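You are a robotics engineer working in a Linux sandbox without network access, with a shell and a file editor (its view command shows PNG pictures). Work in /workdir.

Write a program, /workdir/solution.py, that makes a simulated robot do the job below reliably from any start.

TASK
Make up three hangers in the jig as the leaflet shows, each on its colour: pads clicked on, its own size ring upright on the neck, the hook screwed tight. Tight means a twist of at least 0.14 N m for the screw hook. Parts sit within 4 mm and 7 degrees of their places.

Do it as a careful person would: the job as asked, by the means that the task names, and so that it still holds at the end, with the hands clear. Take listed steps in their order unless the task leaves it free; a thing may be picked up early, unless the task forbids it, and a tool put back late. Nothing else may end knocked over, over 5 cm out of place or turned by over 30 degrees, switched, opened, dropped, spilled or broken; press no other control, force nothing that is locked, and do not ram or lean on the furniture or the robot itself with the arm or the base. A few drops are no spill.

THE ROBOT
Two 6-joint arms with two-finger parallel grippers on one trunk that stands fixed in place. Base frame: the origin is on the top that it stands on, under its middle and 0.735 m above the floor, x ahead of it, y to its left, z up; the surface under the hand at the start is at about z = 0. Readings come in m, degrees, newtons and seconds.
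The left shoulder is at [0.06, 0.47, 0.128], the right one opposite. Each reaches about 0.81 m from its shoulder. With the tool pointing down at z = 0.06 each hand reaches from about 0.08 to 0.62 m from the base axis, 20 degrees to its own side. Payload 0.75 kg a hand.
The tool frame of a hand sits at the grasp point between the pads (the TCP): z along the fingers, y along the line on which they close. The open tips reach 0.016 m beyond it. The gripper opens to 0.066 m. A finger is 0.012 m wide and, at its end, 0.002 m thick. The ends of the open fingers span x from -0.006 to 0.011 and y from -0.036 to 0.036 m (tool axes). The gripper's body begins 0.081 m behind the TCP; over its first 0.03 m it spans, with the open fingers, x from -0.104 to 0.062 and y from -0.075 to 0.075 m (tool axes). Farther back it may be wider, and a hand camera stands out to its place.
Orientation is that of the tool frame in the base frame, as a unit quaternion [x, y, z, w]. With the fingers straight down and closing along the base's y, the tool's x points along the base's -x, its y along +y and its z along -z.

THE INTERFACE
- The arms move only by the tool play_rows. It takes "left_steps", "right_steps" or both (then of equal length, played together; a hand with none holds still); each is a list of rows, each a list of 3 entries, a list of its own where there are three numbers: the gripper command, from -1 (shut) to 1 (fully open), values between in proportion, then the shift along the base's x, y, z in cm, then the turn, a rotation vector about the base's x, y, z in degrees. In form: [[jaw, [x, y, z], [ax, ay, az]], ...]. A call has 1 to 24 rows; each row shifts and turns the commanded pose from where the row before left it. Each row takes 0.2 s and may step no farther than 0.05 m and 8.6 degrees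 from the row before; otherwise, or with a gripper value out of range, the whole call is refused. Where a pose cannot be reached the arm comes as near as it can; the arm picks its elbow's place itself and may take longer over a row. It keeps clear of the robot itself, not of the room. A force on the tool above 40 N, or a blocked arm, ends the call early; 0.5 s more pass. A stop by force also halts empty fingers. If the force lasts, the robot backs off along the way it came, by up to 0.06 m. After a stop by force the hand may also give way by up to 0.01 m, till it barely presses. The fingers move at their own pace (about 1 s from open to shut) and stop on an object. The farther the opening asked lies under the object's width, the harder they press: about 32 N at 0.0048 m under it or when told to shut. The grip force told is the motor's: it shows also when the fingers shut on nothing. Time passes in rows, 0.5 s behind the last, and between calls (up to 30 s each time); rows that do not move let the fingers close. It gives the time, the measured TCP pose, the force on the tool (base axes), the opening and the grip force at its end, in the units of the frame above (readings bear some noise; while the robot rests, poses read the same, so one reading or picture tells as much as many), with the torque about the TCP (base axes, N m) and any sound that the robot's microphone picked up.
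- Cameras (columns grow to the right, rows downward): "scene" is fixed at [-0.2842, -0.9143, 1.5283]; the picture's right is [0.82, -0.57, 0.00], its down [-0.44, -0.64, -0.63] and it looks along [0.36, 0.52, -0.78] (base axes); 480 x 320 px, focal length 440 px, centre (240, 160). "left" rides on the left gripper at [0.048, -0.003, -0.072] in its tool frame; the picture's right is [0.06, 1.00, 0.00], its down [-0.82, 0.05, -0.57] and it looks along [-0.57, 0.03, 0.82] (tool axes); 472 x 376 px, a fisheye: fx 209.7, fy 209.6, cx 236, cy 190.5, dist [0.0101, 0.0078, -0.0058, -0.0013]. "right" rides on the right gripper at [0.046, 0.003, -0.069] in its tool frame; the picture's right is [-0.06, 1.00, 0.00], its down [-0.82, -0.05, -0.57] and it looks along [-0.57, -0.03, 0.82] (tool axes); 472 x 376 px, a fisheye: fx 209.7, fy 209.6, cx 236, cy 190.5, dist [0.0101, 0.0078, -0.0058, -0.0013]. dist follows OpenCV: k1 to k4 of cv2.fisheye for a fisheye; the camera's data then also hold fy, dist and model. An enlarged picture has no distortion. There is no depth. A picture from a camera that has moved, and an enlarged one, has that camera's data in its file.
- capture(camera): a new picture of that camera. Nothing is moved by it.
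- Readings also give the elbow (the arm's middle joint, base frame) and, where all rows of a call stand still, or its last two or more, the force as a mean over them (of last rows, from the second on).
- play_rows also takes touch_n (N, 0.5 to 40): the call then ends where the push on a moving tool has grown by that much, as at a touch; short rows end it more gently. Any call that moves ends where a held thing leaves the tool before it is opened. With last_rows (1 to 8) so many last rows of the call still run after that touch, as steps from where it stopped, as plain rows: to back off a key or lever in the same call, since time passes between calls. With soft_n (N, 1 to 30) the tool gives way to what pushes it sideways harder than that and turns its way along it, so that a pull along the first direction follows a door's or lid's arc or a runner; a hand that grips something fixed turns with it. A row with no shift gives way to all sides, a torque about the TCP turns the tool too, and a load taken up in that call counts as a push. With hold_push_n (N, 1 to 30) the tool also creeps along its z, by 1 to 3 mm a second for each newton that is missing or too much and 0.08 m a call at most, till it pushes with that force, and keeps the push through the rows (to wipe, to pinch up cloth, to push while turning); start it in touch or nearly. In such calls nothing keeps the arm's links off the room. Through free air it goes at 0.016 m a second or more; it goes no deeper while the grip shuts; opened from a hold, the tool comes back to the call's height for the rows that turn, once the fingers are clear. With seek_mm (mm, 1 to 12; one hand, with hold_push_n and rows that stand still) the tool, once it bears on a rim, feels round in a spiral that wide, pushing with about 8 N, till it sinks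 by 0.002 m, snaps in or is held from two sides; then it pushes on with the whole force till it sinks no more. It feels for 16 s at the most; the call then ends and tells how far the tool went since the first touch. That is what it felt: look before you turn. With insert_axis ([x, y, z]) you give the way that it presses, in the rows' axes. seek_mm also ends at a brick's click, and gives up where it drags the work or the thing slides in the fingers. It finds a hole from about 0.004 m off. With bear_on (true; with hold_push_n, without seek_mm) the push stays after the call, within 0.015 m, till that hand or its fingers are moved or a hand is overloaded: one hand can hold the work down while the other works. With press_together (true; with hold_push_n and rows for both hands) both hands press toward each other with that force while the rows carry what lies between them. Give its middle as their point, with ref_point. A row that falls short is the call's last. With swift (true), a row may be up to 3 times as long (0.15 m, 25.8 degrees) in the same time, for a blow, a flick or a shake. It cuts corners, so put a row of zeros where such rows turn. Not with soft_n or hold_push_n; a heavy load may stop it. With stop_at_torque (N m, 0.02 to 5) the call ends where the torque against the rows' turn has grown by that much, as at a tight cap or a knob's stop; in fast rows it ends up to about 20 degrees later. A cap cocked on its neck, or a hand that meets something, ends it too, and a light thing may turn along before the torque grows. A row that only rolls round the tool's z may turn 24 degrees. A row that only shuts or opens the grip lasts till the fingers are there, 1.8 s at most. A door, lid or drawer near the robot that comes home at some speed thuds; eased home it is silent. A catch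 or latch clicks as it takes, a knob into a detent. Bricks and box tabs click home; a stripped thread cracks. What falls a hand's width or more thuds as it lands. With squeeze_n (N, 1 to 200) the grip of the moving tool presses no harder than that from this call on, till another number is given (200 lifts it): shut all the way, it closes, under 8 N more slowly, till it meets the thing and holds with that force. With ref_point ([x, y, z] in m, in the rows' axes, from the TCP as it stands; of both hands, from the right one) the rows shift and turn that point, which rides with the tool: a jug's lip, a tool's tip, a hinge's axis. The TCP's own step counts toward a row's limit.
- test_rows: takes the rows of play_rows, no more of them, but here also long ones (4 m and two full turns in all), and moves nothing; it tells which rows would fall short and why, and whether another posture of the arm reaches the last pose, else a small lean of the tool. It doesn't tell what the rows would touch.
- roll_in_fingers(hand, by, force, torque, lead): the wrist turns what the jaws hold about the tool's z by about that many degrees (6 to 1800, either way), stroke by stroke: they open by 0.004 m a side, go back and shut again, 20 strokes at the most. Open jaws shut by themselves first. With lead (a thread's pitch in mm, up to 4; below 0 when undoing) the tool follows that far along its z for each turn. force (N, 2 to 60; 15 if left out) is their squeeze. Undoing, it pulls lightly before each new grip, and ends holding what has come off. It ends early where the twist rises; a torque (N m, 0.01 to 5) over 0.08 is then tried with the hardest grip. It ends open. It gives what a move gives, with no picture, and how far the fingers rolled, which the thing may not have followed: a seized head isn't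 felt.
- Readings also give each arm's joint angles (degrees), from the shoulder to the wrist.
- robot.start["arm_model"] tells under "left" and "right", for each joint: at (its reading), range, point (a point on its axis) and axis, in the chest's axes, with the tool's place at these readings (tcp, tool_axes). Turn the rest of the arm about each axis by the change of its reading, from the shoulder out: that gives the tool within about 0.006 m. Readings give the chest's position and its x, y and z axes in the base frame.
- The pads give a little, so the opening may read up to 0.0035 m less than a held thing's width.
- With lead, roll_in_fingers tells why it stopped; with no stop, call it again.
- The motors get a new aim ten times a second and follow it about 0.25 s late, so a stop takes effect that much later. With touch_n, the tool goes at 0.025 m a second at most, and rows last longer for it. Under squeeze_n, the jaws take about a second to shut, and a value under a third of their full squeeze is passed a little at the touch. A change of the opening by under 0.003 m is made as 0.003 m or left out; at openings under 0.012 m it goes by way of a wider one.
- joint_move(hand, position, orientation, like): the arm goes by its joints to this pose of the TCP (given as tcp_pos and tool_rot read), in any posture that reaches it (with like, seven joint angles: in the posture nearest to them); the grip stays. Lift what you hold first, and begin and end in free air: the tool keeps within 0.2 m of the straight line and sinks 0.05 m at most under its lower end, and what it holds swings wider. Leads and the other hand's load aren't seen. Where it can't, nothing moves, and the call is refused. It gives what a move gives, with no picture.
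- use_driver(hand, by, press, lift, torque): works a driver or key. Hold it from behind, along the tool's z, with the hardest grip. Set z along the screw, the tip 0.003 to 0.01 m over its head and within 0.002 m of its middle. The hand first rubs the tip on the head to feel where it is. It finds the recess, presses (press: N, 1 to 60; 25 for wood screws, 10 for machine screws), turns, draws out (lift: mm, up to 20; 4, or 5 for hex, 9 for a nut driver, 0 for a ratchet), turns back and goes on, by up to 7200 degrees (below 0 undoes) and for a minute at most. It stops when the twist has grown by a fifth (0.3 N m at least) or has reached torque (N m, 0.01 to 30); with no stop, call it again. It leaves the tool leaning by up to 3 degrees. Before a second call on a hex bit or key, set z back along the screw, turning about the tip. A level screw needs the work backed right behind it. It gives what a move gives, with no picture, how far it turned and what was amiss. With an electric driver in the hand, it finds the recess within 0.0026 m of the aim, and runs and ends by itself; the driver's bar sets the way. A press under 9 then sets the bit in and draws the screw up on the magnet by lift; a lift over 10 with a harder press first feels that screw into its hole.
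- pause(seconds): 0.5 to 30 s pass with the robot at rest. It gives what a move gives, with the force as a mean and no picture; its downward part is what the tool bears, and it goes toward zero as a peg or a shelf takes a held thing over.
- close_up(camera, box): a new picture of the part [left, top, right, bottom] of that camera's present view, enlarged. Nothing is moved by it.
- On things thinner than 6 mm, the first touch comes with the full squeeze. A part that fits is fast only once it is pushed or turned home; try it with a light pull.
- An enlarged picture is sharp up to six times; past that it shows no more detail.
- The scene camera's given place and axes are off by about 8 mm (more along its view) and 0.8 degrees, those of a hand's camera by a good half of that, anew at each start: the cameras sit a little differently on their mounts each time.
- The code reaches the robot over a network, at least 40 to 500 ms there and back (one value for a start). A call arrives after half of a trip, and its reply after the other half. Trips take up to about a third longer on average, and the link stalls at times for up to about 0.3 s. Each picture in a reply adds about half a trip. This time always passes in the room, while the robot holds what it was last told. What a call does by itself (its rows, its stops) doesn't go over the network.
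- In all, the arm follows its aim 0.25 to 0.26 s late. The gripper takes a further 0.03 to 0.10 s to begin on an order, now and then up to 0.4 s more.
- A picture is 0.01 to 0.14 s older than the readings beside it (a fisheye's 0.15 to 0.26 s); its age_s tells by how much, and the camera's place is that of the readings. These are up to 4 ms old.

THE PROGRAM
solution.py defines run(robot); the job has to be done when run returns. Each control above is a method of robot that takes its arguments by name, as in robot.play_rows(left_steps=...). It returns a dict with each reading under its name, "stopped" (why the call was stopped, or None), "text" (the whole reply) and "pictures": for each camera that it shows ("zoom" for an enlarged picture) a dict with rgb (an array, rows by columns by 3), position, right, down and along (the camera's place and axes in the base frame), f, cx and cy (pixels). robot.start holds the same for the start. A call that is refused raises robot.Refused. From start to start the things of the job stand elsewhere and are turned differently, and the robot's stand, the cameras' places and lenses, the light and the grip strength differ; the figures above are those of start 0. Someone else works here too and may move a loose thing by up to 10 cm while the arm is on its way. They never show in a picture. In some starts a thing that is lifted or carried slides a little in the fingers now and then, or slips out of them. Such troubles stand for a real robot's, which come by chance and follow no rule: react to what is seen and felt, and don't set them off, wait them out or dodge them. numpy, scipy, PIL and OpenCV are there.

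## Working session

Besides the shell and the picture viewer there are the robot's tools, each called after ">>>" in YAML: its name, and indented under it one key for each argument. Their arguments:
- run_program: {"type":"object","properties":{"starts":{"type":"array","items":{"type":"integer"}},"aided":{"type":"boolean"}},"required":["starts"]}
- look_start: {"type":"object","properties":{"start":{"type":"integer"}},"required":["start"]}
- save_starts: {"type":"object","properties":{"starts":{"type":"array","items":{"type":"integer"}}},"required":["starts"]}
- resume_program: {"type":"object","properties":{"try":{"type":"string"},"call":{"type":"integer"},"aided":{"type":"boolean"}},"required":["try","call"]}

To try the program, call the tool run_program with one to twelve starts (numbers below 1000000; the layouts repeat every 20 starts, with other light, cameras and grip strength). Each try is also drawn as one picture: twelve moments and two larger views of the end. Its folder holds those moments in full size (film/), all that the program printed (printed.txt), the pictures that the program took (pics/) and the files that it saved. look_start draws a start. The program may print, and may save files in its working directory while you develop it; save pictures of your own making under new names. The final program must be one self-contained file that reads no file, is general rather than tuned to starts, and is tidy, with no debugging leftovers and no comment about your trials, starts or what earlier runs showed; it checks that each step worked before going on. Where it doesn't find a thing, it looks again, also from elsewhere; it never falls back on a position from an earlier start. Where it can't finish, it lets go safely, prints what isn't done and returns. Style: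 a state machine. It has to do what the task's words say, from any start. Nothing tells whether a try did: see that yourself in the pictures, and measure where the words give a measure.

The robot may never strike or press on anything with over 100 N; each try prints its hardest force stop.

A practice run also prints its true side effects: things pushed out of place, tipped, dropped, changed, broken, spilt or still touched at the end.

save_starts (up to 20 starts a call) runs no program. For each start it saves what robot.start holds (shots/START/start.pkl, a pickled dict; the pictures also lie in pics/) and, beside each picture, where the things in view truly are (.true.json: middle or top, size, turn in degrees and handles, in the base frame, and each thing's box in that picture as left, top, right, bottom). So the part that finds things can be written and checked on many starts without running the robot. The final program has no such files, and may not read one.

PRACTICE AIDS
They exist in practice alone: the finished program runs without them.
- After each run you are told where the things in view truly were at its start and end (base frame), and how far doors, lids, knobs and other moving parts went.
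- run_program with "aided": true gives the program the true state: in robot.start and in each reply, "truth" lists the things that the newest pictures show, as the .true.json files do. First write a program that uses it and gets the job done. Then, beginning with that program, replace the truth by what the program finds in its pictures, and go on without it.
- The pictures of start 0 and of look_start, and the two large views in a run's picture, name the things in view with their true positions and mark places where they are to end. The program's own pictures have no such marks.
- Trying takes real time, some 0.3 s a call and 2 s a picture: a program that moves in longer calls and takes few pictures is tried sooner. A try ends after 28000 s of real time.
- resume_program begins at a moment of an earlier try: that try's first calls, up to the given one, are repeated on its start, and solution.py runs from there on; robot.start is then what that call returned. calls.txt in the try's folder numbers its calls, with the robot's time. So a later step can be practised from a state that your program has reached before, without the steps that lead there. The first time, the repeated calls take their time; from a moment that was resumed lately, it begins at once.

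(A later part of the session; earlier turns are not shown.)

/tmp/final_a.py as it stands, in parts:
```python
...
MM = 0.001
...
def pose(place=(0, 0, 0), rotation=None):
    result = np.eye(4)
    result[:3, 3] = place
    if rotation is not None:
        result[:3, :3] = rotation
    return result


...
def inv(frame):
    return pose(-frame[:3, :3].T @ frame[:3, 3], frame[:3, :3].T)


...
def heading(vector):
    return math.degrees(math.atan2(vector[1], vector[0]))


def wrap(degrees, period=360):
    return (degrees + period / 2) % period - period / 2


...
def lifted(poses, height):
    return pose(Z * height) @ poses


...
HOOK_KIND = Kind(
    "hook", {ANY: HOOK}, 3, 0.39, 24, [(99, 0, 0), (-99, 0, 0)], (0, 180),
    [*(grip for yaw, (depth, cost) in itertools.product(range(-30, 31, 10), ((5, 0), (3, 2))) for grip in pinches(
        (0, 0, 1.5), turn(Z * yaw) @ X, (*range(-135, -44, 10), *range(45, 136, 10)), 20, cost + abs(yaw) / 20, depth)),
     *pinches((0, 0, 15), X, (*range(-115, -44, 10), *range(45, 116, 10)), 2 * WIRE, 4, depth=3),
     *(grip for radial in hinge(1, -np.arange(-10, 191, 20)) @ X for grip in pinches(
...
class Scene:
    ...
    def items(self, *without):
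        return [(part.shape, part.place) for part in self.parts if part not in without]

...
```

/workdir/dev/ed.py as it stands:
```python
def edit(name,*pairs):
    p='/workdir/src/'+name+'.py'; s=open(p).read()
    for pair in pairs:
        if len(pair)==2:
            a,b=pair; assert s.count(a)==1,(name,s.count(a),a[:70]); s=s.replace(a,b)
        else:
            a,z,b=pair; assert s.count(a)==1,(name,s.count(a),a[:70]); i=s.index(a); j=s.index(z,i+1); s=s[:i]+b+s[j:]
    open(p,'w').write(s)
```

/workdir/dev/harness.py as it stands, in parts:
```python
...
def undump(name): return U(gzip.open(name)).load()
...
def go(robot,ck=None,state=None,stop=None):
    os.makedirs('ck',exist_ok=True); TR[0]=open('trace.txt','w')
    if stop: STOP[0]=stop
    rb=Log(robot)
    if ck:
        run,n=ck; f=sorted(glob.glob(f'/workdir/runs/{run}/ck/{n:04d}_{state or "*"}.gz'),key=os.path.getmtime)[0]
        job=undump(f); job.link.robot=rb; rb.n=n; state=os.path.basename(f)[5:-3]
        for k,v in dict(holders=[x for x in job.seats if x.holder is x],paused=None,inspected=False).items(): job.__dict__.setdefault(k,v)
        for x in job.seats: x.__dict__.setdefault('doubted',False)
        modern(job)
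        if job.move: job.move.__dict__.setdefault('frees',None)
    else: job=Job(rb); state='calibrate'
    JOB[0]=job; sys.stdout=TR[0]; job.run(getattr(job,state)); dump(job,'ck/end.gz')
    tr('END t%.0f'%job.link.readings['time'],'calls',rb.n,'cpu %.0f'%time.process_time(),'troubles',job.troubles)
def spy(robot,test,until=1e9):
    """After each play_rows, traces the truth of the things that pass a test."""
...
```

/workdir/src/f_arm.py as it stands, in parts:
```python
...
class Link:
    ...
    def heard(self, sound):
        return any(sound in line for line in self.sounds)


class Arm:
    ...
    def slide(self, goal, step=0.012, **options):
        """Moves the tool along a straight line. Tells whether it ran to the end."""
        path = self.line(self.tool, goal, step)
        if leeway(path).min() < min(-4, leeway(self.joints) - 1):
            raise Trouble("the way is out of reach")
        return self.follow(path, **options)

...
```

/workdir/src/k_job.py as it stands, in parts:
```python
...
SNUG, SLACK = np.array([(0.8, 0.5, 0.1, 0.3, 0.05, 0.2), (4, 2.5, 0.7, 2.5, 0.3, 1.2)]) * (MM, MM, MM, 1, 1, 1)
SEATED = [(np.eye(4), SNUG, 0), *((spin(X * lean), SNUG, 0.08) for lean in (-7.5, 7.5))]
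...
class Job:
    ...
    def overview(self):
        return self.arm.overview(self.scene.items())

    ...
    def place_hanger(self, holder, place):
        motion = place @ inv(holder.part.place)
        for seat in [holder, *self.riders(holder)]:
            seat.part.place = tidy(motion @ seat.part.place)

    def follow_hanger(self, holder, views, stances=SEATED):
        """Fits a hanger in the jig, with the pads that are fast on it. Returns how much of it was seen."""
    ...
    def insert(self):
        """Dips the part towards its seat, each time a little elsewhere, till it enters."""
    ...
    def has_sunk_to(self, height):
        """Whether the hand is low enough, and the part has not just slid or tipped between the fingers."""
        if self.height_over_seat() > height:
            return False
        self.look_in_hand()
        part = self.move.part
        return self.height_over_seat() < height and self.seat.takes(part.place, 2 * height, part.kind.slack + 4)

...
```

```bash
cd /workdir && cat runs/064_start75/solution.py; cat runs/064_start75/out.txt; cat runs/060_start75/solution.py; head -30 runs/060_start75/trace.txt; sed -n 400,440p runs/048_start75/trace.txt
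```

```text
import numpy as np
def run(robot):
    f=open('out.txt','w')
    def show(t,r):
        th=robot.capture(camera='scene').get('truth',[]); th=th['things'] if isinstance(th,dict) else th
        print(t,r['right_tcp_pos'],r['right_ft_force'],r['right_grip_width'],[(x['name'],x['centre'],x['yaw'],x['tilt'],x['foot_top_z']) for x in th if x['name'] in('screw hook','yellow hanger') and abs(x['centre'][0]-.29)<.02 and x['centre'][2]>.06],file=f,flush=True)
    jaw=2*0.0129/0.066-1
    z=[jaw,[0,0,0],[0,0,0]]
    show('start',robot.play_rows(right_steps=[z]))
    for k in range(5): show('up',robot.play_rows(right_steps=[[jaw,[0,0,.5],[0,0,0]],z]))
start [0.2881, -0.0166, 0.1298] [-0.3, -0.6, 4.6] 0.0181 [('yellow hanger', [0.29, -0.009, 0.075], -90.0, 1, [0.031, 0.119]), ('screw hook', [0.292, -0.009, 0.156], 89.0, 1, [0.113, 0.199])]
up [0.2882, -0.0166, 0.1298] [-0.6, -1.0, 1.3] 0.0181 [('yellow hanger', [0.29, -0.009, 0.075], -90.0, 2, [0.031, 0.119]), ('screw hook', [0.292, -0.009, 0.156], 89.0, 2, [0.113, 0.199])]
up [0.2864, -0.0169, 0.1296] [-0.1, -2.4, -1.8] 0.0181 [('yellow hanger', [0.289, -0.009, 0.075], -90.0, 0, [0.031, 0.119]), ('screw hook', [0.289, -0.009, 0.156], 89.0, 0, [0.113, 0.199])]
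up [0.2861, -0.0173, 0.1311] [-1.0, -2.8, -2.1] 0.0181 [('yellow hanger', [0.289, -0.009, 0.075], -90.0, 0, [0.031, 0.119]), ('screw hook', [0.289, -0.009, 0.158], 89.0, 1, [0.114, 0.201])]
up [0.2859, -0.0173, 0.1338] [0.4, -1.1, -3.1] 0.0181 [('yellow hanger', [0.289, -0.01, 0.075], -90.0, 0, [0.031, 0.119]), ('screw hook', [0.289, -0.009, 0.16], 89.0, 1, [0.117, 0.203])]
up [0.286, -0.0173, 0.1366] [-0.8, -0.1, -4.6] 0.0181 [('yellow hanger', [0.289, -0.01, 0.075], -90.0, 0, [0.031, 0.119]), ('screw hook', [0.289, -0.009, 0.163], 89.0, 1, [0.119, 0.206])]
import sys; sys.path.insert(0,'/workdir/dev')
from harness import *
def run(robot):
    spy(robot,lambda x:x['name']=='screw hook' and abs(x['centre'][0]-0.29)<0.02 and x['centre'][2]>0.1,837+14)
    go(robot,ck=('048_start75',837),state='screw',stop=lambda job,name:name!='screw')
837 t1299 screw
      spy 839 [-80.3  -0.9 236.1] q6 -27 [-1.8, -2.4, -1.0] [0.03, -0.02, 0.0] w25.2 screw hook [289.  -9. 156.] y89.0 t0
    v1 follow 0.83 [-79.6   0.2  31. ] lean 0.1
      spy 842 [-80.6  -0.6 228.4] q6 -27 [6.0, 9.7, 3.7] [-0.17, 0.0, -0.03] w25.2 screw hook [289.  -9. 156.] y89.0 t0
      spy 843 [-79.7  -0.5 204.9] q6 -27 [4.7, 8.3, 2.0] [-0.07, 0.05, -0.02] w25.2 screw hook [289.  -9. 156.] y89.0 t0
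      spy 844 [-79.9  -0.7 205.1] q6 -27 [3.4, 8.5, 2.4] [-0.1, -0.01, -0.01] w3.4 screw hook [290.  -9. 156.] y90.0 t1
      spy 845 [-80.6  -0.7 204.6] q6 -27 [3.2, 5.8, 9.6] [-0.2, 0.05, -0.03] w3.4 screw hook [289.  -9. 156.] y90.0 t0
    shift [-78.9  -0.8 188.3] [3.2, 5.8, 9.6]
      spy 846 [-80.6  -0.5 204.5] q6 3 [0.6, 0.7, 3.8] [0.03, -0.11, 0.03] w3.2 screw hook [289.  -9. 156.] y60.0 t0
    twist -27>3 False 0.0032
      spy 847 [-80.5   0.  204.5] q6 3 [0.8, 3.4, 1.6] [-0.13, 0.03, -0.02] w4.4 screw hook [289.  -9. 156.] y60.0 t0
      spy 848 [-77.3   0.7 197.3] q6 160 [0.2, -0.1, 3.6] [-0.15, 0.04, 0.03] w5.0 screw hook [292.  -9. 156.] y-92.0 t1
    twist 3>160 False 0.005
      spy 849 [-77.4   0.2 194.1] q6 161 [-3.3, -6.7, -2.5] [0.14, -0.06, -0.02] w25.0 screw hook [289.  -9. 155.] y-92.0 t0
      spy 850 [-78.5   0.6 218.3] q6 161 [-3.1, -8.2, -3.7] [0.16, -0.06, 0.03] w25.0 screw hook [289.  -9. 155.] y-92.0 t0
    twist -25>163 False 0.0044
    twist -22>166 False 0.0053
    twist -19>169 False 0.0048
    twist -17>169 False 0.0046
    twist -17>169 False 0.0048
    twist -17>169 False 0.0048
    twist -17>168 False 0.0046
    twist -17>168 False 0.0048
    twist -17>169 False 0.0053
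    twist -16>169 False 0.0048
    ! 925 stopped in row 23 (right hand): the torque grew by the amount asked; the commanded pose is now the measured one
    twist -17>166 False 0.005
    ! 934 stopped in row 5 (right hand): the torque grew by the amount asked; the commanded pose is now the measured one
    twist -19>2 True 0.0061
STOP 939
    v155 hook ok 0.64/296 at [  40.3 -246.5   18.1] tilt 96 moved 5.0/3
819 t1275 grasp
    v156 hook ok 0.58/238 at [  41.5 -248.5   53.2] tilt 96 moved 1.5/3
    v157 hook ok 0.57/236 at [  41.7 -248.5   53. ] tilt 96 moved 1.4/3
825 t1283 carry
828 t1291 insert
    v158 hook ok 0.50/232 at [-80.2   0.5 177.4] tilt 0 moved 0.2/0
    v159 hook ok 0.52/232 at [-80.3   0.6 177.6] tilt 1 moved 0.5/1
    v160 follow 0.92 [-79.8   0.8  31. ] lean 0.5
    peck [ 0.8 -0.4  5.9] [-1.0, -1.2, 4.3] 0.0181
    v161 hook ok 0.53/233 at [-77.5   0.5 149.3] tilt 1 moved 0.5/0
    v162 hook ok 0.54/233 at [-77.5   0.5 149.3] tilt 1 moved 0.5/0
    peck [ 1.2 -0.2  6.1] [-1.0, -1.2, 4.3] 0.0181
835 t1299 check
    v163 follow 0.89 [-79.8   0.5  31. ] lean 0.1
    v164 hook ok 0.63/290 at [-80.3   0.3 149. ] tilt 0 moved 0.5/0
837 t1299 screw
    v165 follow 0.82 [-80.1   0.2  31. ] lean 0.1
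    twist -27>160 False 0.0046
    twist -25>163 False 0.0046
    twist -22>165 False 0.005
    twist -20>168 False 0.0046
    twist -17>169 False 0.0048
    twist -17>169 False 0.0046
    twist -16>169 False 0.0046
    twist -16>169 False 0.0044
    twist -17>169 False 0.0053
    twist -17>168 False 0.005
    twist -17>169 False 0.0046
    twist -16>169 False 0.0053
    ! 929 stopped in row 7 (right hand): the torque grew by the amount asked; the commanded pose is now the measured one
    twist -17>46 True 0.0071
938 t1541 choose
938 t1541 review
    v166 follow 0.90 [-79.4   1.1  31. ] lean 0.1
943 t1546 choose
943 t1546 check
    v167 follow 0.92 [-79.3   1.1  31. ] lean 0.1
    v168 hook ok 0.59/208 at [-81.1   1.1 143.7] tilt 2 moved 1.3/171
945 t1546 choose
945 t1546 inspect
```

```bash
cd /workdir && sed -n 306,320p runs/048_start75/trace.txt; sed -n 346,360p runs/048_start75/trace.txt; sed -n '684,694p;826,836p' runs/048_start75/calls.txt | cut -c1-260
cat > solution.py <<'E'
import numpy as np
def run(robot):
    f=open('out.txt','w')
    side='right' if robot.start['right_grip_width']<0.03 else 'left'
    def show(t,r):
        th=robot.capture(camera='scene').get('truth',[]); th=th['things'] if isinstance(th,dict) else th
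        print(t,r[side+'_tcp_pos'],r[side+'_ft_force'],r[side+'_grip_width'],[(x['name'],x['centre'],x['yaw'],x['tilt']) for x in th if x['name'] in('screw hook','red hanger') and abs(x['centre'][0]-.37)<.02 and x['centre'][2]>.06],r['text'][-80:] if 'heard' in r['text'] else '',file=f,flush=True)
    jaw=2*0.0129/0.066-1
    z=[jaw,[0,0,0],[0,0,0]]
    play=lambda rows:robot.play_rows(**{side+'_steps':rows})
    show('start',play([z]))
    for k in range(7): show('up',play([[jaw,[0,0,.4],[0,0,0]],z]))
E
```

```text
547 t700 choose
  > hook of the blue hanger right cost 4.6 final from [ 114. -282.   51.] lean 45 cpu 0
547 t700 approach
    v129 hook ok 0.58/289 at [ 114.6 -282.6   49.7] tilt 0 moved 1.7/1
553 t711 grasp
    v130 hook ok 0.69/170 at [ 114.4 -282.6   82.7] tilt 0 moved 0.7/1
559 t720 carry
562 t725 insert
    v131 hook ok 0.55/168 at [ 78.4  -0.6 176.8] tilt 0 moved 0.7/0
    v132 hook ok 0.61/169 at [ 78.6  -0.5 176.7] tilt 0 moved 0.3/1
    v133 follow 0.90 [79.  -0.5 31. ] lean 0.3
    peck [0.  0.2 6.4] [1.4, 1.1, 6.3] 0.0183
    v134 hook ok 0.67/160 at [ 79.4  -0.2 149.7] tilt 2 moved 0.2/2
    peck [0.1 0.2 6.5] [1.4, 1.1, 6.3] 0.0183
569 t733 check
    v140 hook ok 0.60/293 at [ 77.4   0.5 144. ] tilt 0 moved 1.6/3
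671 t970 choose
  > hook of the red hanger right cost 8.1 final from [ -51. -206.   18.] lean 33 cpu 0
671 t970 approach
    v141 hook ok 0.68/280 at [ -54.5 -206.2   18.3] tilt 96 moved 3.2/1
676 t977 grasp
    v142 hook ok 0.86/245 at [ -53.6 -205.2   53.6] tilt 96 moved 0.6/4
682 t986 carry
686 t998 insert
    v143 hook ok 0.64/244 at [ -0.6   0.7 178.1] tilt 0 moved 0.4/1
    v144 follow 0.59 [-0.8 -0.3 31. ] lean 0.4
    peck [0.3 0.  6. ] [-0.9, -0.5, 4.5] 0.0183
    v145 hook ok 0.63/244 at [ -1.1  -0.3 149.2] tilt 1 moved 0.3/0
    peck [0.6 0.1 6.1] [-0.9, -0.5, 4.5] 0.0183
693 t1006 check
684 992.3 s play_rows
685 997.2 s play_rows
686 998.0 s joint_move
687 998.2 s capture
688 998.5 s close_up
689 1000.0 s play_rows
690 1002.1 s play_rows
691 1002.3 s close_up
692 1004.5 s play_rows
693 1006.0 s play_rows
694 1006.2 s capture
826 1284.2 s joint_move
827 1289.8 s play_rows
828 1290.7 s joint_move
829 1290.9 s capture
830 1291.2 s close_up
831 1292.8 s play_rows
832 1294.6 s play_rows
833 1294.8 s close_up
834 1297.3 s play_rows
835 1298.8 s play_rows
836 1299.0 s capture
```

>>> resume_program:
  try: "048_start75"
  call: 690
  aided: true

```text
start 75: the program ran to its end; ended at 1013 s after 16 calls; force stops 0; side effects: hanger blue hook is still touched; picture: runs/065_start75/film.png
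truly, at the start (base frame, m): yellow hanger middle [0.37, 0.267, 0.055], turned 0.0 degrees; yellow size ring middle [0.544, -0.257, 0.014], turned -134.0 degrees; red hanger middle [0.37, 0.329, 0.055], turned 0.0 degrees; red size ring middle [0.511, -0.064, 0.019], turned -35.0 degrees; blue hanger middle [0.316, 0.175, 0.055], turned -6.0 degrees; blue size ring middle [0.356, -0.457, 0.008], turned -109.0 degrees; screw hook middle [0.254, -0.324, 0.018], turned -75.0 degrees; shoulder pad middle [0.255, -0.22, 0.022], turned -90.0 degrees; shoulder pad middle [0.211, -0.104, 0.022], turned 104.0 degrees; screw hook middle [0.485, -0.293, 0.056], turned -55.0 degrees; shoulder pad middle [0.195, -0.282, 0.017], turned -123.0 degrees; shoulder pad middle [0.45, -0.374, 0.022], turned 89.0 degrees; screw hook middle [0.323, -0.21, 0.018], turned 146.0 degrees; shoulder pad middle [0.25, -0.417, 0.022], turned 76.0 degrees; shoulder pad middle [0.365, -0.366, 0.022], turned -15.0 degrees; hanger jig middle [0.37, -0.01, 0.027], turned -90.0 degrees
truly, at the end (base frame, m): yellow hanger middle [0.289, -0.009, 0.075], turned -90.0 degrees; yellow size ring middle [0.288, -0.009, 0.111], turned -103.0 degrees; red hanger middle [0.368, -0.011, 0.079], turned 90.0 degrees; red size ring middle [0.368, -0.011, 0.114], turned -42.0 degrees; blue hanger middle [0.448, -0.01, 0.075], turned -90.0 degrees; blue size ring middle [0.448, -0.01, 0.111], turned 39.0 degrees; screw hook middle [0.251, -0.324, 0.018], turned -76.0 degrees; shoulder pad middle [0.289, 0.105, 0.059], turned 90.0 degrees; shoulder pad middle [0.449, 0.104, 0.059], turned 90.0 degrees; screw hook middle [0.448, -0.01, 0.15], turned -89.0 degrees; shoulder pad middle [0.368, -0.125, 0.063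], turned -90.0 degrees; shoulder pad middle [0.288, -0.123, 0.059], turned 90.0 degrees; screw hook middle [0.367, -0.011, 0.16], turned 90.0 degrees; shoulder pad middle [0.448, -0.124, 0.059], turned -90.0 degrees; shoulder pad middle [0.369, 0.103, 0.062], turned -90.0 degrees; hanger jig middle [0.369, -0.01, 0.027], turned -90.0 degrees
```

```bash
cd /workdir && cat runs/065_start75/out.txt
```

```text
start [0.3652, -0.0209, 0.1308] [-0.4, 0.7, 6.2] 0.0181 [('red hanger', [0.37, -0.011, 0.075], 90.0, 1), ('screw hook', [0.372, -0.012, 0.157], 89.0, 4)] 
up [0.365, -0.0209, 0.1306] [0.1, -1.8, 4.8] 0.0181 [('red hanger', [0.37, -0.011, 0.075], 90.0, 1), ('screw hook', [0.371, -0.012, 0.157], 90.0, 3)] 
up [0.3641, -0.021, 0.1297] [1.0, 0.0, 2.9] 0.0183 [('red hanger', [0.369, -0.011, 0.075], 90.0, 1), ('screw hook', [0.37, -0.011, 0.156], 90.0, 1)] 
up [0.3634, -0.021, 0.1293] [0.1, 1.6, 1.3] 0.0183 [('red hanger', [0.369, -0.011, 0.075], 90.0, 0), ('screw hook', [0.369, -0.011, 0.156], 90.0, 0)] 
up [0.3629, -0.021, 0.1293] [1.1, 0.5, -0.9] 0.0183 [('red hanger', [0.368, -0.011, 0.075], 90.0, 0), ('screw hook', [0.368, -0.011, 0.156], 90.0, 0)] 
up [0.3622, -0.0209, 0.1298] [-0.3, -0.1, -4.6] 0.0183 [('red hanger', [0.368, -0.011, 0.075], 90.0, 0), ('screw hook', [0.368, -0.011, 0.156], 90.0, 0)] 
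up [0.3619, -0.0211, 0.1299] [0.3, 0.4, -5.4] 0.0181 [('red hanger', [0.368, -0.011, 0.075], 90.0, 0), ('screw hook', [0.367, -0.011, 0.156], 90.0, 0)] 
up [0.362, -0.0216, 0.1326] [0.7, 1.6, -6.3] 0.0181 [('red hanger', [0.368, -0.011, 0.079], 90.0, 0), ('screw hook', [0.367, -0.011, 0.159], 90.0, 0)] 
```

```bash
cd /workdir/dev && cat > /tmp/e.py <<'E'
from ed import edit
edit('k_job',
('''                if self.link.heard("snap") or self.has_sunk_to(entered):
                    break
''','''                if self.link.heard("snap") or self.has_sunk_to(entered) and not self.comes_out():
                    break
'''),
('''    def sight_part(self):
''','''    def comes_out(self):
        """Tries a hook with a light pull. If its thread has caught, the hanger comes along, and is set down again."""
        seat, holder, arm = self.seat, self.seat.holder, self.arm
        if seat.kind is not HOOK_KIND or seat.false_starts >= 4:
            return False
        standing, tool = holder.part.place, arm.tool
        arm.slide(lifted(tool, 7 * MM), 0.002)
        rise = (arm.tool - tool)[2, 3]
        seen = self.follow_hanger(holder, [self.overview()], [SEATED[0], (pose(Z * rise), SLACK, 0)])
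        if seen > 0.6 and (holder.part.place - standing)[2, 3] < 1 * MM < rise - 2 * MM:
            seat.false_starts += 1
            return True
        self.place_hanger(holder, standing)
        arm.slide(lifted(tool, -1 * MM), 0.002)
        return False

    def sight_part(self):
'''),
('self.setbacks = self.presses = 0','self.setbacks = self.presses = self.false_starts = 0'))
E
python3 - < /tmp/e.py
cd /workdir
sed -i "s/for x in job.seats: x.__dict__.setdefault('doubted',False)/for x in job.seats: x.__dict__.setdefault('doubted',False); x.__dict__.setdefault('false_starts',0)/" dev/harness.py
cat > dev/catch.sh <<'E'
#!/bin/bash
# catch.sh RUN_START CALL X : stub that inserts and screws one hook from an insert checkpoint
cat > /workdir/solution.py <<F
import sys; sys.path.insert(0,'/workdir/dev')
from harness import *
def run(robot):
    spy(robot,lambda x:x['name'].endswith((' hook',' hanger')) and abs(x['centre'][0]-$3)<0.02 and x['centre'][2]>0.06 and abs(x['centre'][1])<.2,$2+${4:-30})
    go(robot,ck=('$1',$2),state='insert',stop=lambda job,name:name not in ('insert','check','screw'))
F
E
chmod +x dev/catch.sh; dev/catch.sh 048_start75 828 0.29
for p in "048_start77 1029" "048_start84 903" "054_start88 1111" "054_start98 622" "048_start78 642"; do set -- $p; echo $1; awk -v n=$2 '$2 ~ /^t[0-9]/ && $1<=n && $1>n-60 {print}' runs/$1/trace.txt | tail -4; done
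```

```text
048_start77
1016 t1591 carry
1020 t1601 insert
1027 t1609 check
1029 t1609 screw
048_start84
890 t1462 carry
894 t1471 insert
901 t1479 check
903 t1479 screw
054_start88
1068 t1510 carry
1072 t1519 insert
1109 t1555 check
1111 t1555 screw
054_start98
609 t730 carry
613 t740 insert
620 t747 check
622 t747 screw
048_start78
623 t765 carry
627 t774 insert
640 t788 check
642 t788 screw
```

>>> resume_program:
  try: "048_start75"
  call: 828
  aided: true

```text
start 75: the program ran to its end; ended at 1574 s after 157 calls; force stops 0; side effects: none; picture: runs/066_start75/film.png
truly, at the start (base frame, m): yellow hanger middle [0.37, 0.267, 0.055], turned 0.0 degrees; yellow size ring middle [0.544, -0.257, 0.014], turned -134.0 degrees; red hanger middle [0.37, 0.329, 0.055], turned 0.0 degrees; red size ring middle [0.511, -0.064, 0.019], turned -35.0 degrees; blue hanger middle [0.316, 0.175, 0.055], turned -6.0 degrees; blue size ring middle [0.356, -0.457, 0.008], turned -109.0 degrees; screw hook middle [0.254, -0.324, 0.018], turned -75.0 degrees; shoulder pad middle [0.255, -0.22, 0.022], turned -90.0 degrees; shoulder pad middle [0.211, -0.104, 0.022], turned 104.0 degrees; screw hook middle [0.485, -0.293, 0.056], turned -55.0 degrees; shoulder pad middle [0.195, -0.282, 0.017], turned -123.0 degrees; shoulder pad middle [0.45, -0.374, 0.022], turned 89.0 degrees; screw hook middle [0.323, -0.21, 0.018], turned 146.0 degrees; shoulder pad middle [0.25, -0.417, 0.022], turned 76.0 degrees; shoulder pad middle [0.365, -0.366, 0.022], turned -15.0 degrees; hanger jig middle [0.37, -0.01, 0.027], turned -90.0 degrees
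truly, at the end (base frame, m): yellow hanger middle [0.289, -0.009, 0.075], turned -91.0 degrees; yellow size ring middle [0.289, -0.009, 0.111], turned -103.0 degrees; red hanger middle [0.369, -0.009, 0.075], turned 89.0 degrees; red size ring middle [0.369, -0.009, 0.111], turned -44.0 degrees; blue hanger middle [0.449, -0.009, 0.075], turned -90.0 degrees; blue size ring middle [0.448, -0.009, 0.111], turned 39.0 degrees; screw hook middle [0.289, -0.009, 0.15], turned 89.0 degrees; shoulder pad middle [0.29, 0.105, 0.059], turned 90.0 degrees; shoulder pad middle [0.45, 0.105, 0.059], turned 90.0 degrees; screw hook middle [0.449, -0.009, 0.15], turned -89.0 degrees; shoulder pad middle [0.288, -0.123, 0.059], turned 89.0 degrees; screw hook middle [0.369, -0.009, 0.15], turned 93.0 degrees; shoulder pad middle [0.448, -0.123, 0.059], turned -90.0 degrees; shoulder pad middle [0.37, 0.105, 0.059], turned -90.0 degrees; hanger jig middle [0.369, -0.01, 0.027], turned -90.0 degrees; black work board middle [0.368, -0.011, 0.013], turned -90.0 degrees
```

```bash
cd /workdir && head -70 runs/066_start75/trace.txt | cut -c1-220; dev/catch.sh 048_start77 1020 0.29
```

```text
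828 t1291 insert
    v1 hook ok 0.54/232 at [-80.2   0.3 177.2] tilt 0 moved 0.2/2
    v2 hook ok 0.55/232 at [-80.2   0.4 177.2] tilt 0 moved 0.2/2
    v3 follow 0.92 [-79.7   0.9  31. ] lean 0.4
      spy 831 [-87.1  -0.  151. ] q6 -86 [-0.2, -6.8, -1.0] [0.1, 0.04, 0.08] w18.1 yellow hanger [289.  -9.  75.] y-90.0 t0 | screw hook [290.  -9. 176.] y89.0 t1
      spy 832 [-85.7   0.2 131.3] q6 -84 [-0.3, 1.3, 6.2] [-0.19, 0.06, -0.16] w18.1 yellow hanger [290.  -9.  75.] y-90.0 t2 | screw hook [292.  -9. 156.] y89.0 t2
    peck [ 1.6 -0.6  5.6] [-0.3, 1.3, 6.2] 0.0181
    v4 hook ok 0.51/235 at [-76.7   0.5 149.2] tilt 1 moved 0.5/1
    v5 hook ok 0.49/235 at [-76.7   0.5 149.1] tilt 1 moved 0.4/1
    peck [ 1.9 -0.3  5.9] [-0.3, 1.3, 6.2] 0.0181
      spy 834 [-87.8  -0.  136.8] q6 -85 [1.0, -0.6, -4.0] [0.12, -0.02, 0.1] w18.1 yellow hanger [288.  -9.  75.] y-90.0 t0 | screw hook [290.  -9. 161.] y90.0 t1
    v6 follow 0.88 [-80.2   0.2  31. ] lean 0.0
      spy 836 [-87.9   0.5 160.5] q6 -87 [-0.1, -0.1, -3.8] [0.07, -0.03, 0.13] w18.1 yellow hanger [288.  -9.  75.] y-90.0 t0 | screw hook [290.  -9. 185.] y89.0 t2
    v7 hook ok 0.53/235 at [-79.8   0.5 177.7] tilt 2 moved 0.5/0
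    v8 hook ok 0.54/235 at [-79.7   0.4 177.4] tilt 2 moved 0.3/0
    v9 follow 0.88 [-80.4   0.2  31. ] lean 0.1
      spy 840 [-89.7   1.  151.1] q6 -85 [0.0, 1.5, 1.9] [-0.11, 0.03, -0.11] w18.1 yellow hanger [288.  -9.  75.] y-90.0 t0 | screw hook [288.  -8. 176.] y89.0 t0
      spy 841 [-88.7   0.  131.2] q6 -82 [0.4, 1.3, 6.0] [-0.1, 0.03, -0.09] w18.1 yellow hanger [288.  -9.  75.] y-90.0 t0 | screw hook [289.  -9. 156.] y90.0 t0
    peck [0.  0.2 6.2] [0.4, 1.3, 6.0] 0.0181
    v10 hook ok 0.46/232 at [-80.1   0.3 149. ] tilt 1 moved 0.6/0
    v11 hook ok 0.46/232 at [-80.1   0.3 149. ] tilt 1 moved 0.7/0
    peck [0.5 0.3 5.8] [0.4, 1.3, 6.0] 0.0181
      spy 843 [-90.3  -0.5 137.2] q6 -83 [0.0, 0.9, -3.5] [0.09, -0.03, 0.14] w18.1 yellow hanger [288. -10.  75.] y-90.0 t0 | screw hook [287. -10. 162.] y90.0 t0
    v12 follow 0.94 [-80.3  -0.4  31. ] lean 0.0
      spy 845 [-89.2  -1.4 157.8] q6 -86 [0.1, 0.9, -3.4] [0.09, -0.02, 0.12] w18.1 yellow hanger [288. -10.  75.] y-90.0 t0 | screw hook [288. -10. 182.] y89.0 t0
    v13 hook ok 0.51/234 at [-81.5  -1.1 175.1] tilt 0 moved 0.1/1
    v14 hook ok 0.54/234 at [-81.5  -1.1 175.1] tilt 0 moved 0.1/1
    v15 follow 0.97 [-80.4  -0.4  31. ] lean 0.3
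      spy 849 [-88.8  -1.3 150.2] q6 -85 [-0.1, 1.7, 2.8] [-0.11, 0.04, -0.11] w18.1 yellow hanger [288. -10.  75.] y-90.0 t0 | screw hook [289. -10. 175.] y90.0 t1
      spy 850 [-87.8  -1.1 131.3] q6 -83 [-1.5, 0.8, 6.1] [-0.18, 0.06, -0.15] w18.1 yellow hanger [289. -10.  75.] y-90.0 t1 | screw hook [290. -10. 156.] y90.0 t1
    peck [ 0.6 -0.2  5.9] [-1.5, 0.8, 6.1] 0.0181
    v16 hook ok 0.46/234 at [-79.   -0.8 149.1] tilt 1 moved 0.2/1
    v17 hook ok 0.46/234 at [-79.   -0.7 149.1] tilt 1 moved 0.2/1
    peck [ 0.8 -0.2  5.9] [-1.5, 0.8, 6.1] 0.0181
      spy 852 [-87.3  -2.  136.3] q6 -83 [0.5, 0.8, -3.6] [0.1, -0.03, 0.09] w18.1 yellow hanger [289. -11.  75.] y-90.0 t1 | screw hook [291. -11. 161.] y90.0 t1
    v18 follow 0.94 [-80.1  -1.   31. ] lean 0.0
      spy 854 [-88.5  -2.5 157.9] q6 -87 [0.5, 1.0, -3.3] [0.1, -0.04, 0.12] w18.1 yellow hanger [288. -11.  75.] y-90.0 t0 | screw hook [290. -11. 183.] y89.0 t1
    v19 hook ok 0.53/235 at [-80.2  -2.2 175. ] tilt 2 moved 0.3/1
    v20 hook ok 0.51/234 at [-80.2  -2.2 175.1] tilt 1 moved 0.2/1
    v21 follow 0.87 [-80.4  -0.9  31. ] lean 0.3
      spy 858 [-88.7   0.6 150.4] q6 -85 [-0.9, -0.1, 1.5] [-0.13, 0.03, -0.15] w18.1 yellow hanger [288. -11.  75.] y-90.0 t0 | screw hook [289.  -9. 175.] y90.0 t1
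    peck [ 3.7  1.7 12. ] [0.5, 1.2, 12.2] 0.0181
    v22 hook ok 0.53/235 at [-82.3  -0.5 175.6] tilt 1 moved 0.2/0
    v23 hook ok 0.51/235 at [-82.3  -0.5 175.5] tilt 1 moved 0.2/0
    v24 follow 0.88 [-80.3  -0.8  31. ] lean 0.1
    peck [ 0.2 -0.1  5.9] [0.0, -0.2, 5.9] 0.0181
    v25 hook ok 0.47/236 at [-79.7  -1.  149.3] tilt 0 moved 0.3/0
    v26 hook ok 0.47/236 at [-79.7  -1.  149.3] tilt 0 moved 0.2/0
    peck [ 0.5 -0.1  6.1] [0.0, -0.2, 5.9] 0.0181
    v27 follow 0.91 [-80.3  -0.8  31. ] lean 0.0
    v28 hook ok 0.52/234 at [-81.5  -0.3 175.2] tilt 0 moved 0.3/1
    v29 hook ok 0.51/234 at [-81.4  -0.2 175.2] tilt 0 moved 0.3/1
    v30 follow 0.86 [-80.3  -0.5  31. ] lean 0.2
    peck [ 1.8 -0.4  5.9] [-0.5, 0.7, 6.0] 0.0181
    v31 hook ok 0.48/234 at [-77.5  -0.9 149.1] tilt 1 moved 0.3/1
    v32 hook ok 0.47/233 at [-77.4  -0.8 149.1] tilt 1 moved 0.4/1
    peck [ 1.9 -0.1  5.9] [-0.5, 0.7, 6.0] 0.0181
877 t1347 check
    v33 follow 0.84 [-80.2  -0.6  31. ] lean 0.1
    v34 hook ok 0.62/292 at [-81.2  -1.  149.3] tilt 0 moved 0.8/1
879 t1347 screw
    v35 follow 0.80 [-79.9  -0.5  31. ] lean 0.1
    twist -27>160 False 0.0046
    twist -25>163 False 0.0048
    twist -22>165 False 0.0044
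    twist -20>168 False 0.0053
    twist -17>169 False 0.0046
    twist -16>168 False 0.0053
    twist -17>169 False 0.0048
    twist -16>169 False 0.0048
```

>>> resume_program:
  try: "048_start77"
  call: 1020
  aided: true

```text
start 77: the program ran to its end; ended at 1874 s after 132 calls; force stops 0; side effects: none; picture: runs/067_start77/film.png
truly, at the start (base frame, m): yellow hanger middle [0.37, 0.367, 0.055], turned 0.0 degrees; yellow size ring middle [0.308, -0.327, 0.019], turned 132.0 degrees; red hanger middle [0.37, 0.429, 0.055], turned 0.0 degrees; red size ring middle [0.525, 0.129, 0.019], turned 83.0 degrees; blue hanger middle [0.37, 0.305, 0.055], turned 0.0 degrees; blue size ring middle [0.207, -0.101, 0.019], turned 165.0 degrees; screw hook middle [0.187, 0.038, 0.012], turned 149.0 degrees; shoulder pad middle [0.267, -0.214, 0.022], turned 89.0 degrees; shoulder pad middle [0.48, -0.328, 0.022], turned 64.0 degrees; screw hook middle [0.406, -0.146, 0.018], turned -101.0 degrees; shoulder pad middle [0.478, -0.162, 0.022], turned 77.0 degrees; shoulder pad middle [0.197, -0.334, 0.017], turned -162.0 degrees; screw hook middle [0.197, -0.271, 0.011], turned 171.0 degrees; shoulder pad middle [0.327, -0.207, 0.022], turned 141.0 degrees; shoulder pad middle [0.39, -0.31, 0.022], turned -127.0 degrees; hanger jig middle [0.37, 0.09, 0.027], turned -90.0 degrees
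truly, at the end (base frame, m): yellow hanger middle [0.291, 0.09, 0.075], turned -90.0 degrees; yellow size ring middle [0.291, 0.089, 0.111], turned 44.0 degrees; red hanger middle [0.371, 0.091, 0.075], turned 90.0 degrees; red size ring middle [0.372, 0.09, 0.111], turned 48.0 degrees; blue hanger middle [0.451, 0.09, 0.075], turned 90.0 degrees; blue size ring middle [0.451, 0.089, 0.111], turned -159.0 degrees; screw hook middle [0.451, 0.09, 0.15], turned 89.0 degrees; shoulder pad middle [0.292, 0.204, 0.059], turned 90.0 degrees; shoulder pad middle [0.291, -0.024, 0.059], turned 89.0 degrees; screw hook middle [0.371, 0.091, 0.15], turned 89.0 degrees; shoulder pad middle [0.451, -0.024, 0.059], turned 90.0 degrees; shoulder pad middle [0.371, -0.023, 0.059], turned 90.0 degrees; screw hook middle [0.291, 0.09, 0.15], turned 120.0 degrees; shoulder pad middle [0.452, 0.204, 0.059], turned -90.0 degrees; shoulder pad middle [0.372, 0.205, 0.059], turned -90.0 degrees; hanger jig middle [0.371, 0.09, 0.027], turned -90.0 degrees
```

```bash
cd /workdir && head -50 runs/067_start77/trace.txt | cut -c1-220; sed -n 70,90p runs/066_start75/trace.txt
```

```text
1020 t1601 insert
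    v1 hook ok 0.53/250 at [-79.    0.6 178.7] tilt 0 moved 0.3/1
    v2 hook ok 0.50/249 at [-78.9   0.7 178.7] tilt 0 moved 0.5/1
    v3 follow 0.83 [-79.8   0.1  31. ] lean 0.1
      spy 1023 [-88.3  -4.6 149.7] q6 -101 [0.5, 1.6, 2.4] [-0.09, 0.06, -0.12] w18.2 yellow hanger [292.  91.  75.] y-90.0 t0 | screw hook [291.  90. 174.] y120.0 t1
      spy 1024 [-87.3  -4.9 131.4] q6 -97 [-1.7, -1.8, 5.4] [-0.08, 0.05, -0.11] w18.2 yellow hanger [291.  90.  75.] y-90.0 t1 | screw hook [292.  90. 156.] y120.0 t0
    peck [0.4 0.  5.4] [-1.7, -1.8, 5.4] 0.0182
    v4 hook ok 0.44/251 at [-79.4   0.1 148.6] tilt 0 moved 0.2/0
    v5 hook ok 0.52/251 at [-79.4   0.1 148.6] tilt 0 moved 0.3/1
    peck [ 0.1 -0.   5.4] [-1.7, -1.8, 5.4] 0.0182
      spy 1026 [-87.7  -5.6 131.9] q6 -98 [0.0, 0.4, -5.4] [0.06, -0.02, 0.14] w18.2 yellow hanger [291.  89.  76.] y-90.0 t0 | screw hook [291.  90. 157.] y120.0 t0
    v6 follow 0.83 [-79.9  -0.   31. ] lean 0.2
      spy 1028 [-86.1  -4.5 131.2] q6 -96 [-0.8, -0.6, 5.9] [-0.02, 0.08, -0.14] w18.2 yellow hanger [292.  91.  75.] y-90.0 t1 | screw hook [294.  91. 156.] y120.0 t1
      spy 1029 [-85.8  -4.4 131.6] q6 -96 [0.8, 1.2, 1.4] [0.04, 0.07, 0.03] w30.2 yellow hanger [291.  91.  75.] y-90.0 t0 | screw hook [291.  91. 156.] y120.0 t0
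      spy 1030 [-109.4  -20.3  151.6] q6 -96 [1.4, 7.5, -1.4] [0.06, -0.04, 0.14] w30.2 yellow hanger [291.  91.  75.] y-90.0 t0 | screw hook [291.  91. 156.] y120.0 t0
1030 t1614 check
    v7 follow 0.68 [-79.9   0.4  31. ] lean 0.1
    v8 hook ok 0.47/290 at [-80.2   0.7 148.3] tilt 0 moved 1.0/0
1032 t1614 screw
      spy 1034 [ -69.6 -546.9  256.7] q6 -14 [0.0, 0.1, -3.5] [-0.01, -0.13, 0.02] w30.2 yellow hanger [291.  91.  75.] y-90.0 t0 | screw hook [291.  91. 156.] y120.0 t0
      spy 1035 [-100.  -592.1  270.8] q6 -8 [-0.1, -0.4, -2.5] [-0.05, -0.12, 0.02] w30.2 yellow hanger [291.  91.  75.] y-90.0 t0 | screw hook [291.  91. 156.] y120.0 t0
      spy 1038 [-80.7  -0.3 232.8] q6 -1 [-4.5, 5.6, -1.8] [0.14, 0.14, 0.0] w24.6 yellow hanger [291.  91.  75.] y-90.0 t0 | screw hook [291.  91. 156.] y120.0 t0
    v9 follow 0.85 [-79.2   0.4  31. ] lean 0.0
      spy 1041 [-80.6  -0.6 230.2] q6 -1 [-1.0, -0.6, 0.8] [-0.07, -0.05, 0.02] w24.6 yellow hanger [291.  91.  75.] y-90.0 t0 | screw hook [291.  91. 156.] y120.0 t0
      spy 1042 [-80.1  -1.1 203.8] q6 -1 [3.8, -6.7, 2.0] [0.14, 0.13, -0.03] w24.6 yellow hanger [291.  91.  75.] y-90.0 t0 | screw hook [291.  91. 156.] y120.0 t0
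      spy 1043 [-79.1  -0.2 203.9] q6 -0 [3.9, -6.6, 2.8] [0.19, 0.04, 0.02] w5.2 yellow hanger [291.  91.  75.] y-90.0 t0 | screw hook [291.  91. 156.] y120.0 t0
      spy 1044 [-78.4   0.8 199.7] q6 169 [3.2, -6.7, 3.4] [0.19, 0.06, 0.04] w4.8 yellow hanger [291.  90.  75.] y-90.0 t0 | screw hook [292.  90. 155.] y-46.0 t0
    twist -0>169 False 0.0048
      spy 1045 [-78.4   1.  199.6] q6 169 [-0.7, 0.9, -1.0] [-0.09, 0.04, -0.01] w25.6 yellow hanger [291.  90.  75.] y-90.0 t0 | screw hook [291.  90. 155.] y-46.0 t0
      spy 1046 [-78.5   0.7 224.4] q6 169 [-3.5, 6.4, -3.1] [-0.15, -0.14, -0.01] w25.6 yellow hanger [291.  90.  75.] y-90.0 t0 | screw hook [291.  90. 155.] y-46.0 t0
      spy 1048 [-78.6   0.4 228.5] q6 -17 [-3.6, 5.9, -3.9] [-0.18, -0.05, 0.01] w25.6 yellow hanger [291.  90.  75.] y-90.0 t0 | screw hook [291.  90. 155.] y-46.0 t0
      spy 1049 [-79.3   0.1 204.3] q6 -17 [3.9, -6.8, 1.6] [0.07, 0.07, -0.01] w25.6 yellow hanger [291.  90.  75.] y-90.0 t0 | screw hook [291.  90. 155.] y-46.0 t0
      spy 1050 [-79.5   0.2 204. ] q6 -17 [4.9, -6.8, 2.0] [0.13, 0.15, 0.01] w5.0 yellow hanger [291.  90.  75.] y-90.0 t0 | screw hook [291.  90. 155.] y-46.0 t0
    twist -17>169 False 0.0056
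    twist -16>169 False 0.0048
    twist -17>169 False 0.0046
    twist -16>169 False 0.0048
    twist -16>169 False 0.0048
    twist -16>169 False 0.004
    twist -16>169 False 0.0048
    twist -16>169 False 0.0056
    twist -16>168 False 0.0052
    twist -17>169 False 0.0048
    twist -16>168 False 0.0054
    ! 1128 stopped in row 4 (left hand): the torque grew by the amount asked; the commanded pose is now the measured one
    twist -17>5 True 0.004
STOP 1134
Not done: hook of the yellow hanger
END t1873 calls 1134 cpu 5 troubles 2
    twist -16>169 False 0.0048
    twist -17>168 False 0.005
    twist -17>169 False 0.0048
    twist -16>169 False 0.0046
    ! 964 stopped in row 22 (right hand): the torque grew by the amount asked; the commanded pose is now the measured one
    ! 969 stopped in row 1 (right hand): the held thing left the tool; the commanded pose is now the measured one
    twist -16>162 True 0.0048
STOP 972
Not done: hook of the yellow hanger
END t1574 calls 972 cpu 9 troubles 0
```

```bash
cd /workdir && cat runs/056_start104/printed.txt; cat > /tmp/y2.py <<'E'
import sys; sys.path.insert(0,'/workdir/dev')
from harness import *
for d in sorted(glob.glob('/workdir/runs/04[4-9]*')+glob.glob('/workdir/runs/05[0-4]*')):
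    f=d+'/ck/end.gz'
    if not os.path.exists(f): continue
    try: job=undump(f)
    except Exception as e: continue
    end={s.name:wrap(heading((inv(s.place)@s.part.place)[:3,0]),180) for s in job.seats if s.kind is HOOK_KIND and s.part and s.fast}
    first={}
    for f in sorted(glob.glob(d+'/ck/*_screw.gz')):
        j=undump(f); s=j.seat
        first.setdefault(s.name,[]).append('%s:%s goal %.0f seen %.0f sb%.1f'%(os.path.basename(f)[:4],j.move.arm.side[0],wrap(heading((inv(s.place)@j.move.goal)[:3,0]),180),wrap(heading((inv(s.place)@s.part.place)[:3,0]),180),s.setbacks))
    for k,v in first.items():
        if k in end and abs(end[k])>5: print(os.path.basename(d),k[12:15],v,'end %.0f'%end[k])
    print(os.path.basename(d),len(first),file=sys.stderr,end=' ')
E
timeout 550 python3 /tmp/y2.py
```

```text
grasp: the hook is not in the fingers
All three hangers are made up.
044_start67 blu ['0678:r goal 0 seen -2 sb2.0'] end -14
045_start67 blu ['0678:r goal 0 seen -2 sb2.0'] end -7
048_start75 yel ['0837:r goal -0 seen -1 sb1.0'] end -57
048_start77 yel ['1029:r goal 30 seen 30 sb5.0'] end 31
048_start78 blu ['0642:l goal 0 seen -1 sb1.5'] end -12
048_start84 yel ['0903:l goal 0 seen -2 sb0.5'] end -19
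049_start75 yel ['0837:r goal -0 seen -1 sb1.0'] end -73
050_start75 yel ['0837:r goal -0 seen -1 sb1.0'] end 80
054_start81 blu ['0672:r goal -0 seen -5 sb0.5'] end -6
054_start83 red ['0776:r goal 0 seen 0 sb0.5'] end 6
054_start88 blu ['0790:l goal -0 seen -4 sb1.0'] end -9
054_start88 yel ['1111:l goal 0 seen -2 sb1.5'] end -21
054_start98 blu ['0622:l goal 0 seen 0 sb1.5'] end -24044_start67 1 045_start67 1 046_start67 0 047_start66 1 048_start74 3 048_start75 3 048_start76 3 048_start77 3 048_start78 2 048_start79 3 048_start80 3 048_start84 3 048_start85 3 048_start89 3 049_start75 1 050_start75 1 052_start76 0 053_start76 0 054_start81 3 054_start82 3 054_start83 3 054_start86 3 054_start87 3 054_start88 3 054_start90 3 054_start91 3 054_start92 3 054_start93 3 054_start96 3 054_start98 3 
```

```bash
cd /workdir && sed -n '826,885p' runs/066_start75/calls.txt | tr '\n' ';'; ls runs/066_start75/ck; cat dev/lib.py | head -40
```

```text
826 1287.0 s joint_move;827 1292.5 s play_rows;828 1293.4 s joint_move;829 1293.6 s capture;830 1293.9 s close_up;831 1295.5 s play_rows;832 1295.7 s capture;833 1297.8 s play_rows;834 1298.0 s capture;835 1298.2 s close_up;836 1300.3 s play_rows;837 1300.4 s capture;838 1300.7 s capture;839 1302.1 s play_rows;840 1302.3 s capture;841 1303.3 s joint_move;842 1303.4 s capture;843 1303.7 s close_up;844 1305.5 s play_rows;845 1305.7 s capture;846 1307.8 s play_rows;847 1308.0 s capture;848 1308.2 s close_up;849 1310.3 s play_rows;850 1310.4 s capture;851 1310.7 s capture;852 1312.2 s play_rows;853 1312.3 s capture;854 1313.3 s joint_move;855 1313.4 s capture;856 1313.7 s close_up;857 1315.4 s play_rows;858 1315.5 s capture;859 1317.7 s play_rows;860 1317.8 s capture;861 1318.1 s close_up;862 1320.1 s play_rows;863 1320.3 s capture;864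 1320.5 s capture;865 1322.0 s play_rows;866 1322.2 s capture;867 1323.1 s joint_move;868 1323.3 s capture;869 1323.6 s close_up;870 1325.4 s play_rows;871 1325.5 s capture;872 1327.7 s play_rows;873 1329.0 s play_rows;874 1329.8 s joint_move;875 1330.0 s capture;876 1330.3 s close_up;877 1332.1 s play_rows;878 1334.2 s play_rows;879 1334.3 s close_up;880 1336.4 s play_rows;881 1336.6 s capture;882 1338.1 s play_rows;883 1338.9 s joint_move;884 1339.1 s capture;885 1339.4 s close_up;0828_insert.gz
0877_check.gz
0879_screw.gz
0972_choose.gz
end.gz
"""Development helpers: logging robot wrapper and simple motion."""
import pickle, os, math, time
import numpy as np
from scipy.spatial.transform import Rotation as Rot
DOWN=np.array([[-1.,0,0],[0,1,0],[0,0,-1]])
def Rz(d): return Rot.from_euler('z',d,degrees=True).as_matrix()
def Ry(d): return Rot.from_euler('y',d,degrees=True).as_matrix()
def Rx(d): return Rot.from_euler('x',d,degrees=True).as_matrix()
def rv(R): return Rot.from_matrix(R).as_rotvec(degrees=True)
def ex(v): return Rot.from_rotvec(v,degrees=True).as_matrix()
def tool(yaw=0,pitch=0,roll=0):
    """pitch>0 leans the fingers away from the camera side (forward at yaw 0)."""
    return Rz(yaw)@Ry(-pitch)@Rx(roll)@DOWN
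class Log:
    def __init__(s,robot):
        s.robot=robot; s.start=robot.start; s.Refused=robot.Refused; s.n=0; s.last=dict(robot.start)
        s.f=open('log.pkl','wb'); s.tag=''
        pickle.dump(('start',{},robot.start,'',time.time()),s.f)
    def __getattr__(s,name):
        def call(**kw):
            r=getattr(s.robot,name)(**kw); s.n+=1
            if 'time' in r: s.last=r
            pickle.dump((name,kw,r,s.tag,time.time()),s.f); s.f.flush()
            return r
        return call
def readlog(run):
    import glob
    p=glob.glob(f'/workdir/runs/{run:03d}_*/log.pkl')[0] if isinstance(run,int) else f'/workdir/runs/{run[0]:03d}_start{run[1]}/log.pkl' if isinstance(run,tuple) else run
    out=[]
    with open(p,'rb') as f:
        while True:
            try: out.append(pickle.load(f))
            except (EOFError,pickle.UnpicklingError): break
    return out
class Arm:
    def __init__(s,rb,side):
        s.rb=rb; s.side=side; s.p,s.R=s.meas(); s.jaw=1.0
    def meas(s):
        r=s.rb.last
        return np.array(r[s.side+'_tcp_pos']),Rot.from_quat(r[s.side+'_tool_rot']).as_matrix()
```

```bash
cd /workdir && sed -n '885,895p' runs/066_start75/calls.txt | tr '\n' ';'; cat > solution.py <<'E'
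import numpy as np
from scipy.spatial.transform import Rotation as R
def run(robot):
    f=open('out.txt','w')
    side='right' if robot.start['right_grip_width']<0.03 else 'left'
    def show(t,r):
        th=robot.capture(camera='scene').get('truth',[]); th=th['things'] if isinstance(th,dict) else th
        print(t,r[side+'_tcp_pos'],r[side+'_ft_force'],r[side+'_wrist_torque'],r[side+'_grip_width'],[(x['name'],x['centre'],x['yaw'],x['tilt']) for x in th if x['name'] in('screw hook','yellow hanger') and abs(x['centre'][0]-.29)<.02 and x['centre'][2]>.06],r['text'][-80:] if 'heard' in r['text'] else '',file=f,flush=True)
    jaw=2*0.0129/0.066-1
    z=[jaw,[0,0,0],[0,0,0]]
    play=lambda rows,**k:robot.play_rows(**{side+'_steps':rows},**k)
    r=play([z]); show('start',r)
    for k in range(5):
        tip=R.from_quat(r[side+'_tool_rot']).apply([0.0035,0,0.011])
        r=play([[jaw,[0,0,0],[0,0,4]],z],ref_point=tip.tolist()); show('back',r)
E
```

```text
885 1339.4 s close_up;886 1341.2 s play_rows;887 1343.2 s play_rows;888 1343.4 s close_up;889 1345.9 s play_rows;890 1347.4 s play_rows;891 1347.6 s capture;892 1348.1 s close_up;893 1349.9 s joint_move;894 1354.6 s play_rows;895 1355.5 s joint_move;
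```

>>> resume_program:
  try: "066_start75"
  call: 846
  aided: true

```text
start 75: the program ran to its end; ended at 1316 s after 12 calls; force stops 0; side effects: hanger yellow ring is still touched; hanger yellow hook is still touched; picture: runs/068_start75/film.png
truly, at the start (base frame, m): yellow hanger middle [0.37, 0.267, 0.055], turned 0.0 degrees; yellow size ring middle [0.544, -0.257, 0.014], turned -134.0 degrees; red hanger middle [0.37, 0.329, 0.055], turned 0.0 degrees; red size ring middle [0.511, -0.064, 0.019], turned -35.0 degrees; blue hanger middle [0.316, 0.175, 0.055], turned -6.0 degrees; blue size ring middle [0.356, -0.457, 0.008], turned -109.0 degrees; screw hook middle [0.254, -0.324, 0.018], turned -75.0 degrees; shoulder pad middle [0.255, -0.22, 0.022], turned -90.0 degrees; shoulder pad middle [0.211, -0.104, 0.022], turned 104.0 degrees; screw hook middle [0.485, -0.293, 0.056], turned -55.0 degrees; shoulder pad middle [0.195, -0.282, 0.017], turned -123.0 degrees; shoulder pad middle [0.45, -0.374, 0.022], turned 89.0 degrees; screw hook middle [0.323, -0.21, 0.018], turned 146.0 degrees; shoulder pad middle [0.25, -0.417, 0.022], turned 76.0 degrees; shoulder pad middle [0.365, -0.366, 0.022], turned -15.0 degrees; hanger jig middle [0.37, -0.01, 0.027], turned -90.0 degrees
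truly, at the end (base frame, m): yellow hanger middle [0.29, -0.009, 0.075], turned -90.0 degrees; yellow size ring middle [0.29, -0.008, 0.111], turned -103.0 degrees; red hanger middle [0.369, -0.009, 0.075], turned 90.0 degrees; red size ring middle [0.369, -0.01, 0.111], turned -44.0 degrees; blue hanger middle [0.449, -0.01, 0.075], turned -90.0 degrees; blue size ring middle [0.448, -0.009, 0.111], turned 39.0 degrees; screw hook middle [0.291, -0.009, 0.156], turned 92.0 degrees; shoulder pad middle [0.29, 0.105, 0.059], turned 90.0 degrees; shoulder pad middle [0.449, 0.104, 0.059], turned 90.0 degrees; screw hook middle [0.449, -0.01, 0.15], turned -89.0 degrees; shoulder pad middle [0.368, -0.123, 0.059], turned -90.0 degrees; shoulder pad middle [0.289, -0.123, 0.059], turned 90.0 degrees; screw hook middle [0.369, -0.009, 0.15], turned 93.0 degrees; shoulder pad middle [0.448, -0.124, 0.059], turned -90.0 degrees; shoulder pad middle [0.37, 0.105, 0.059], turned -90.0 degrees; hanger jig middle [0.369, -0.01, 0.027], turned -90.0 degrees
```

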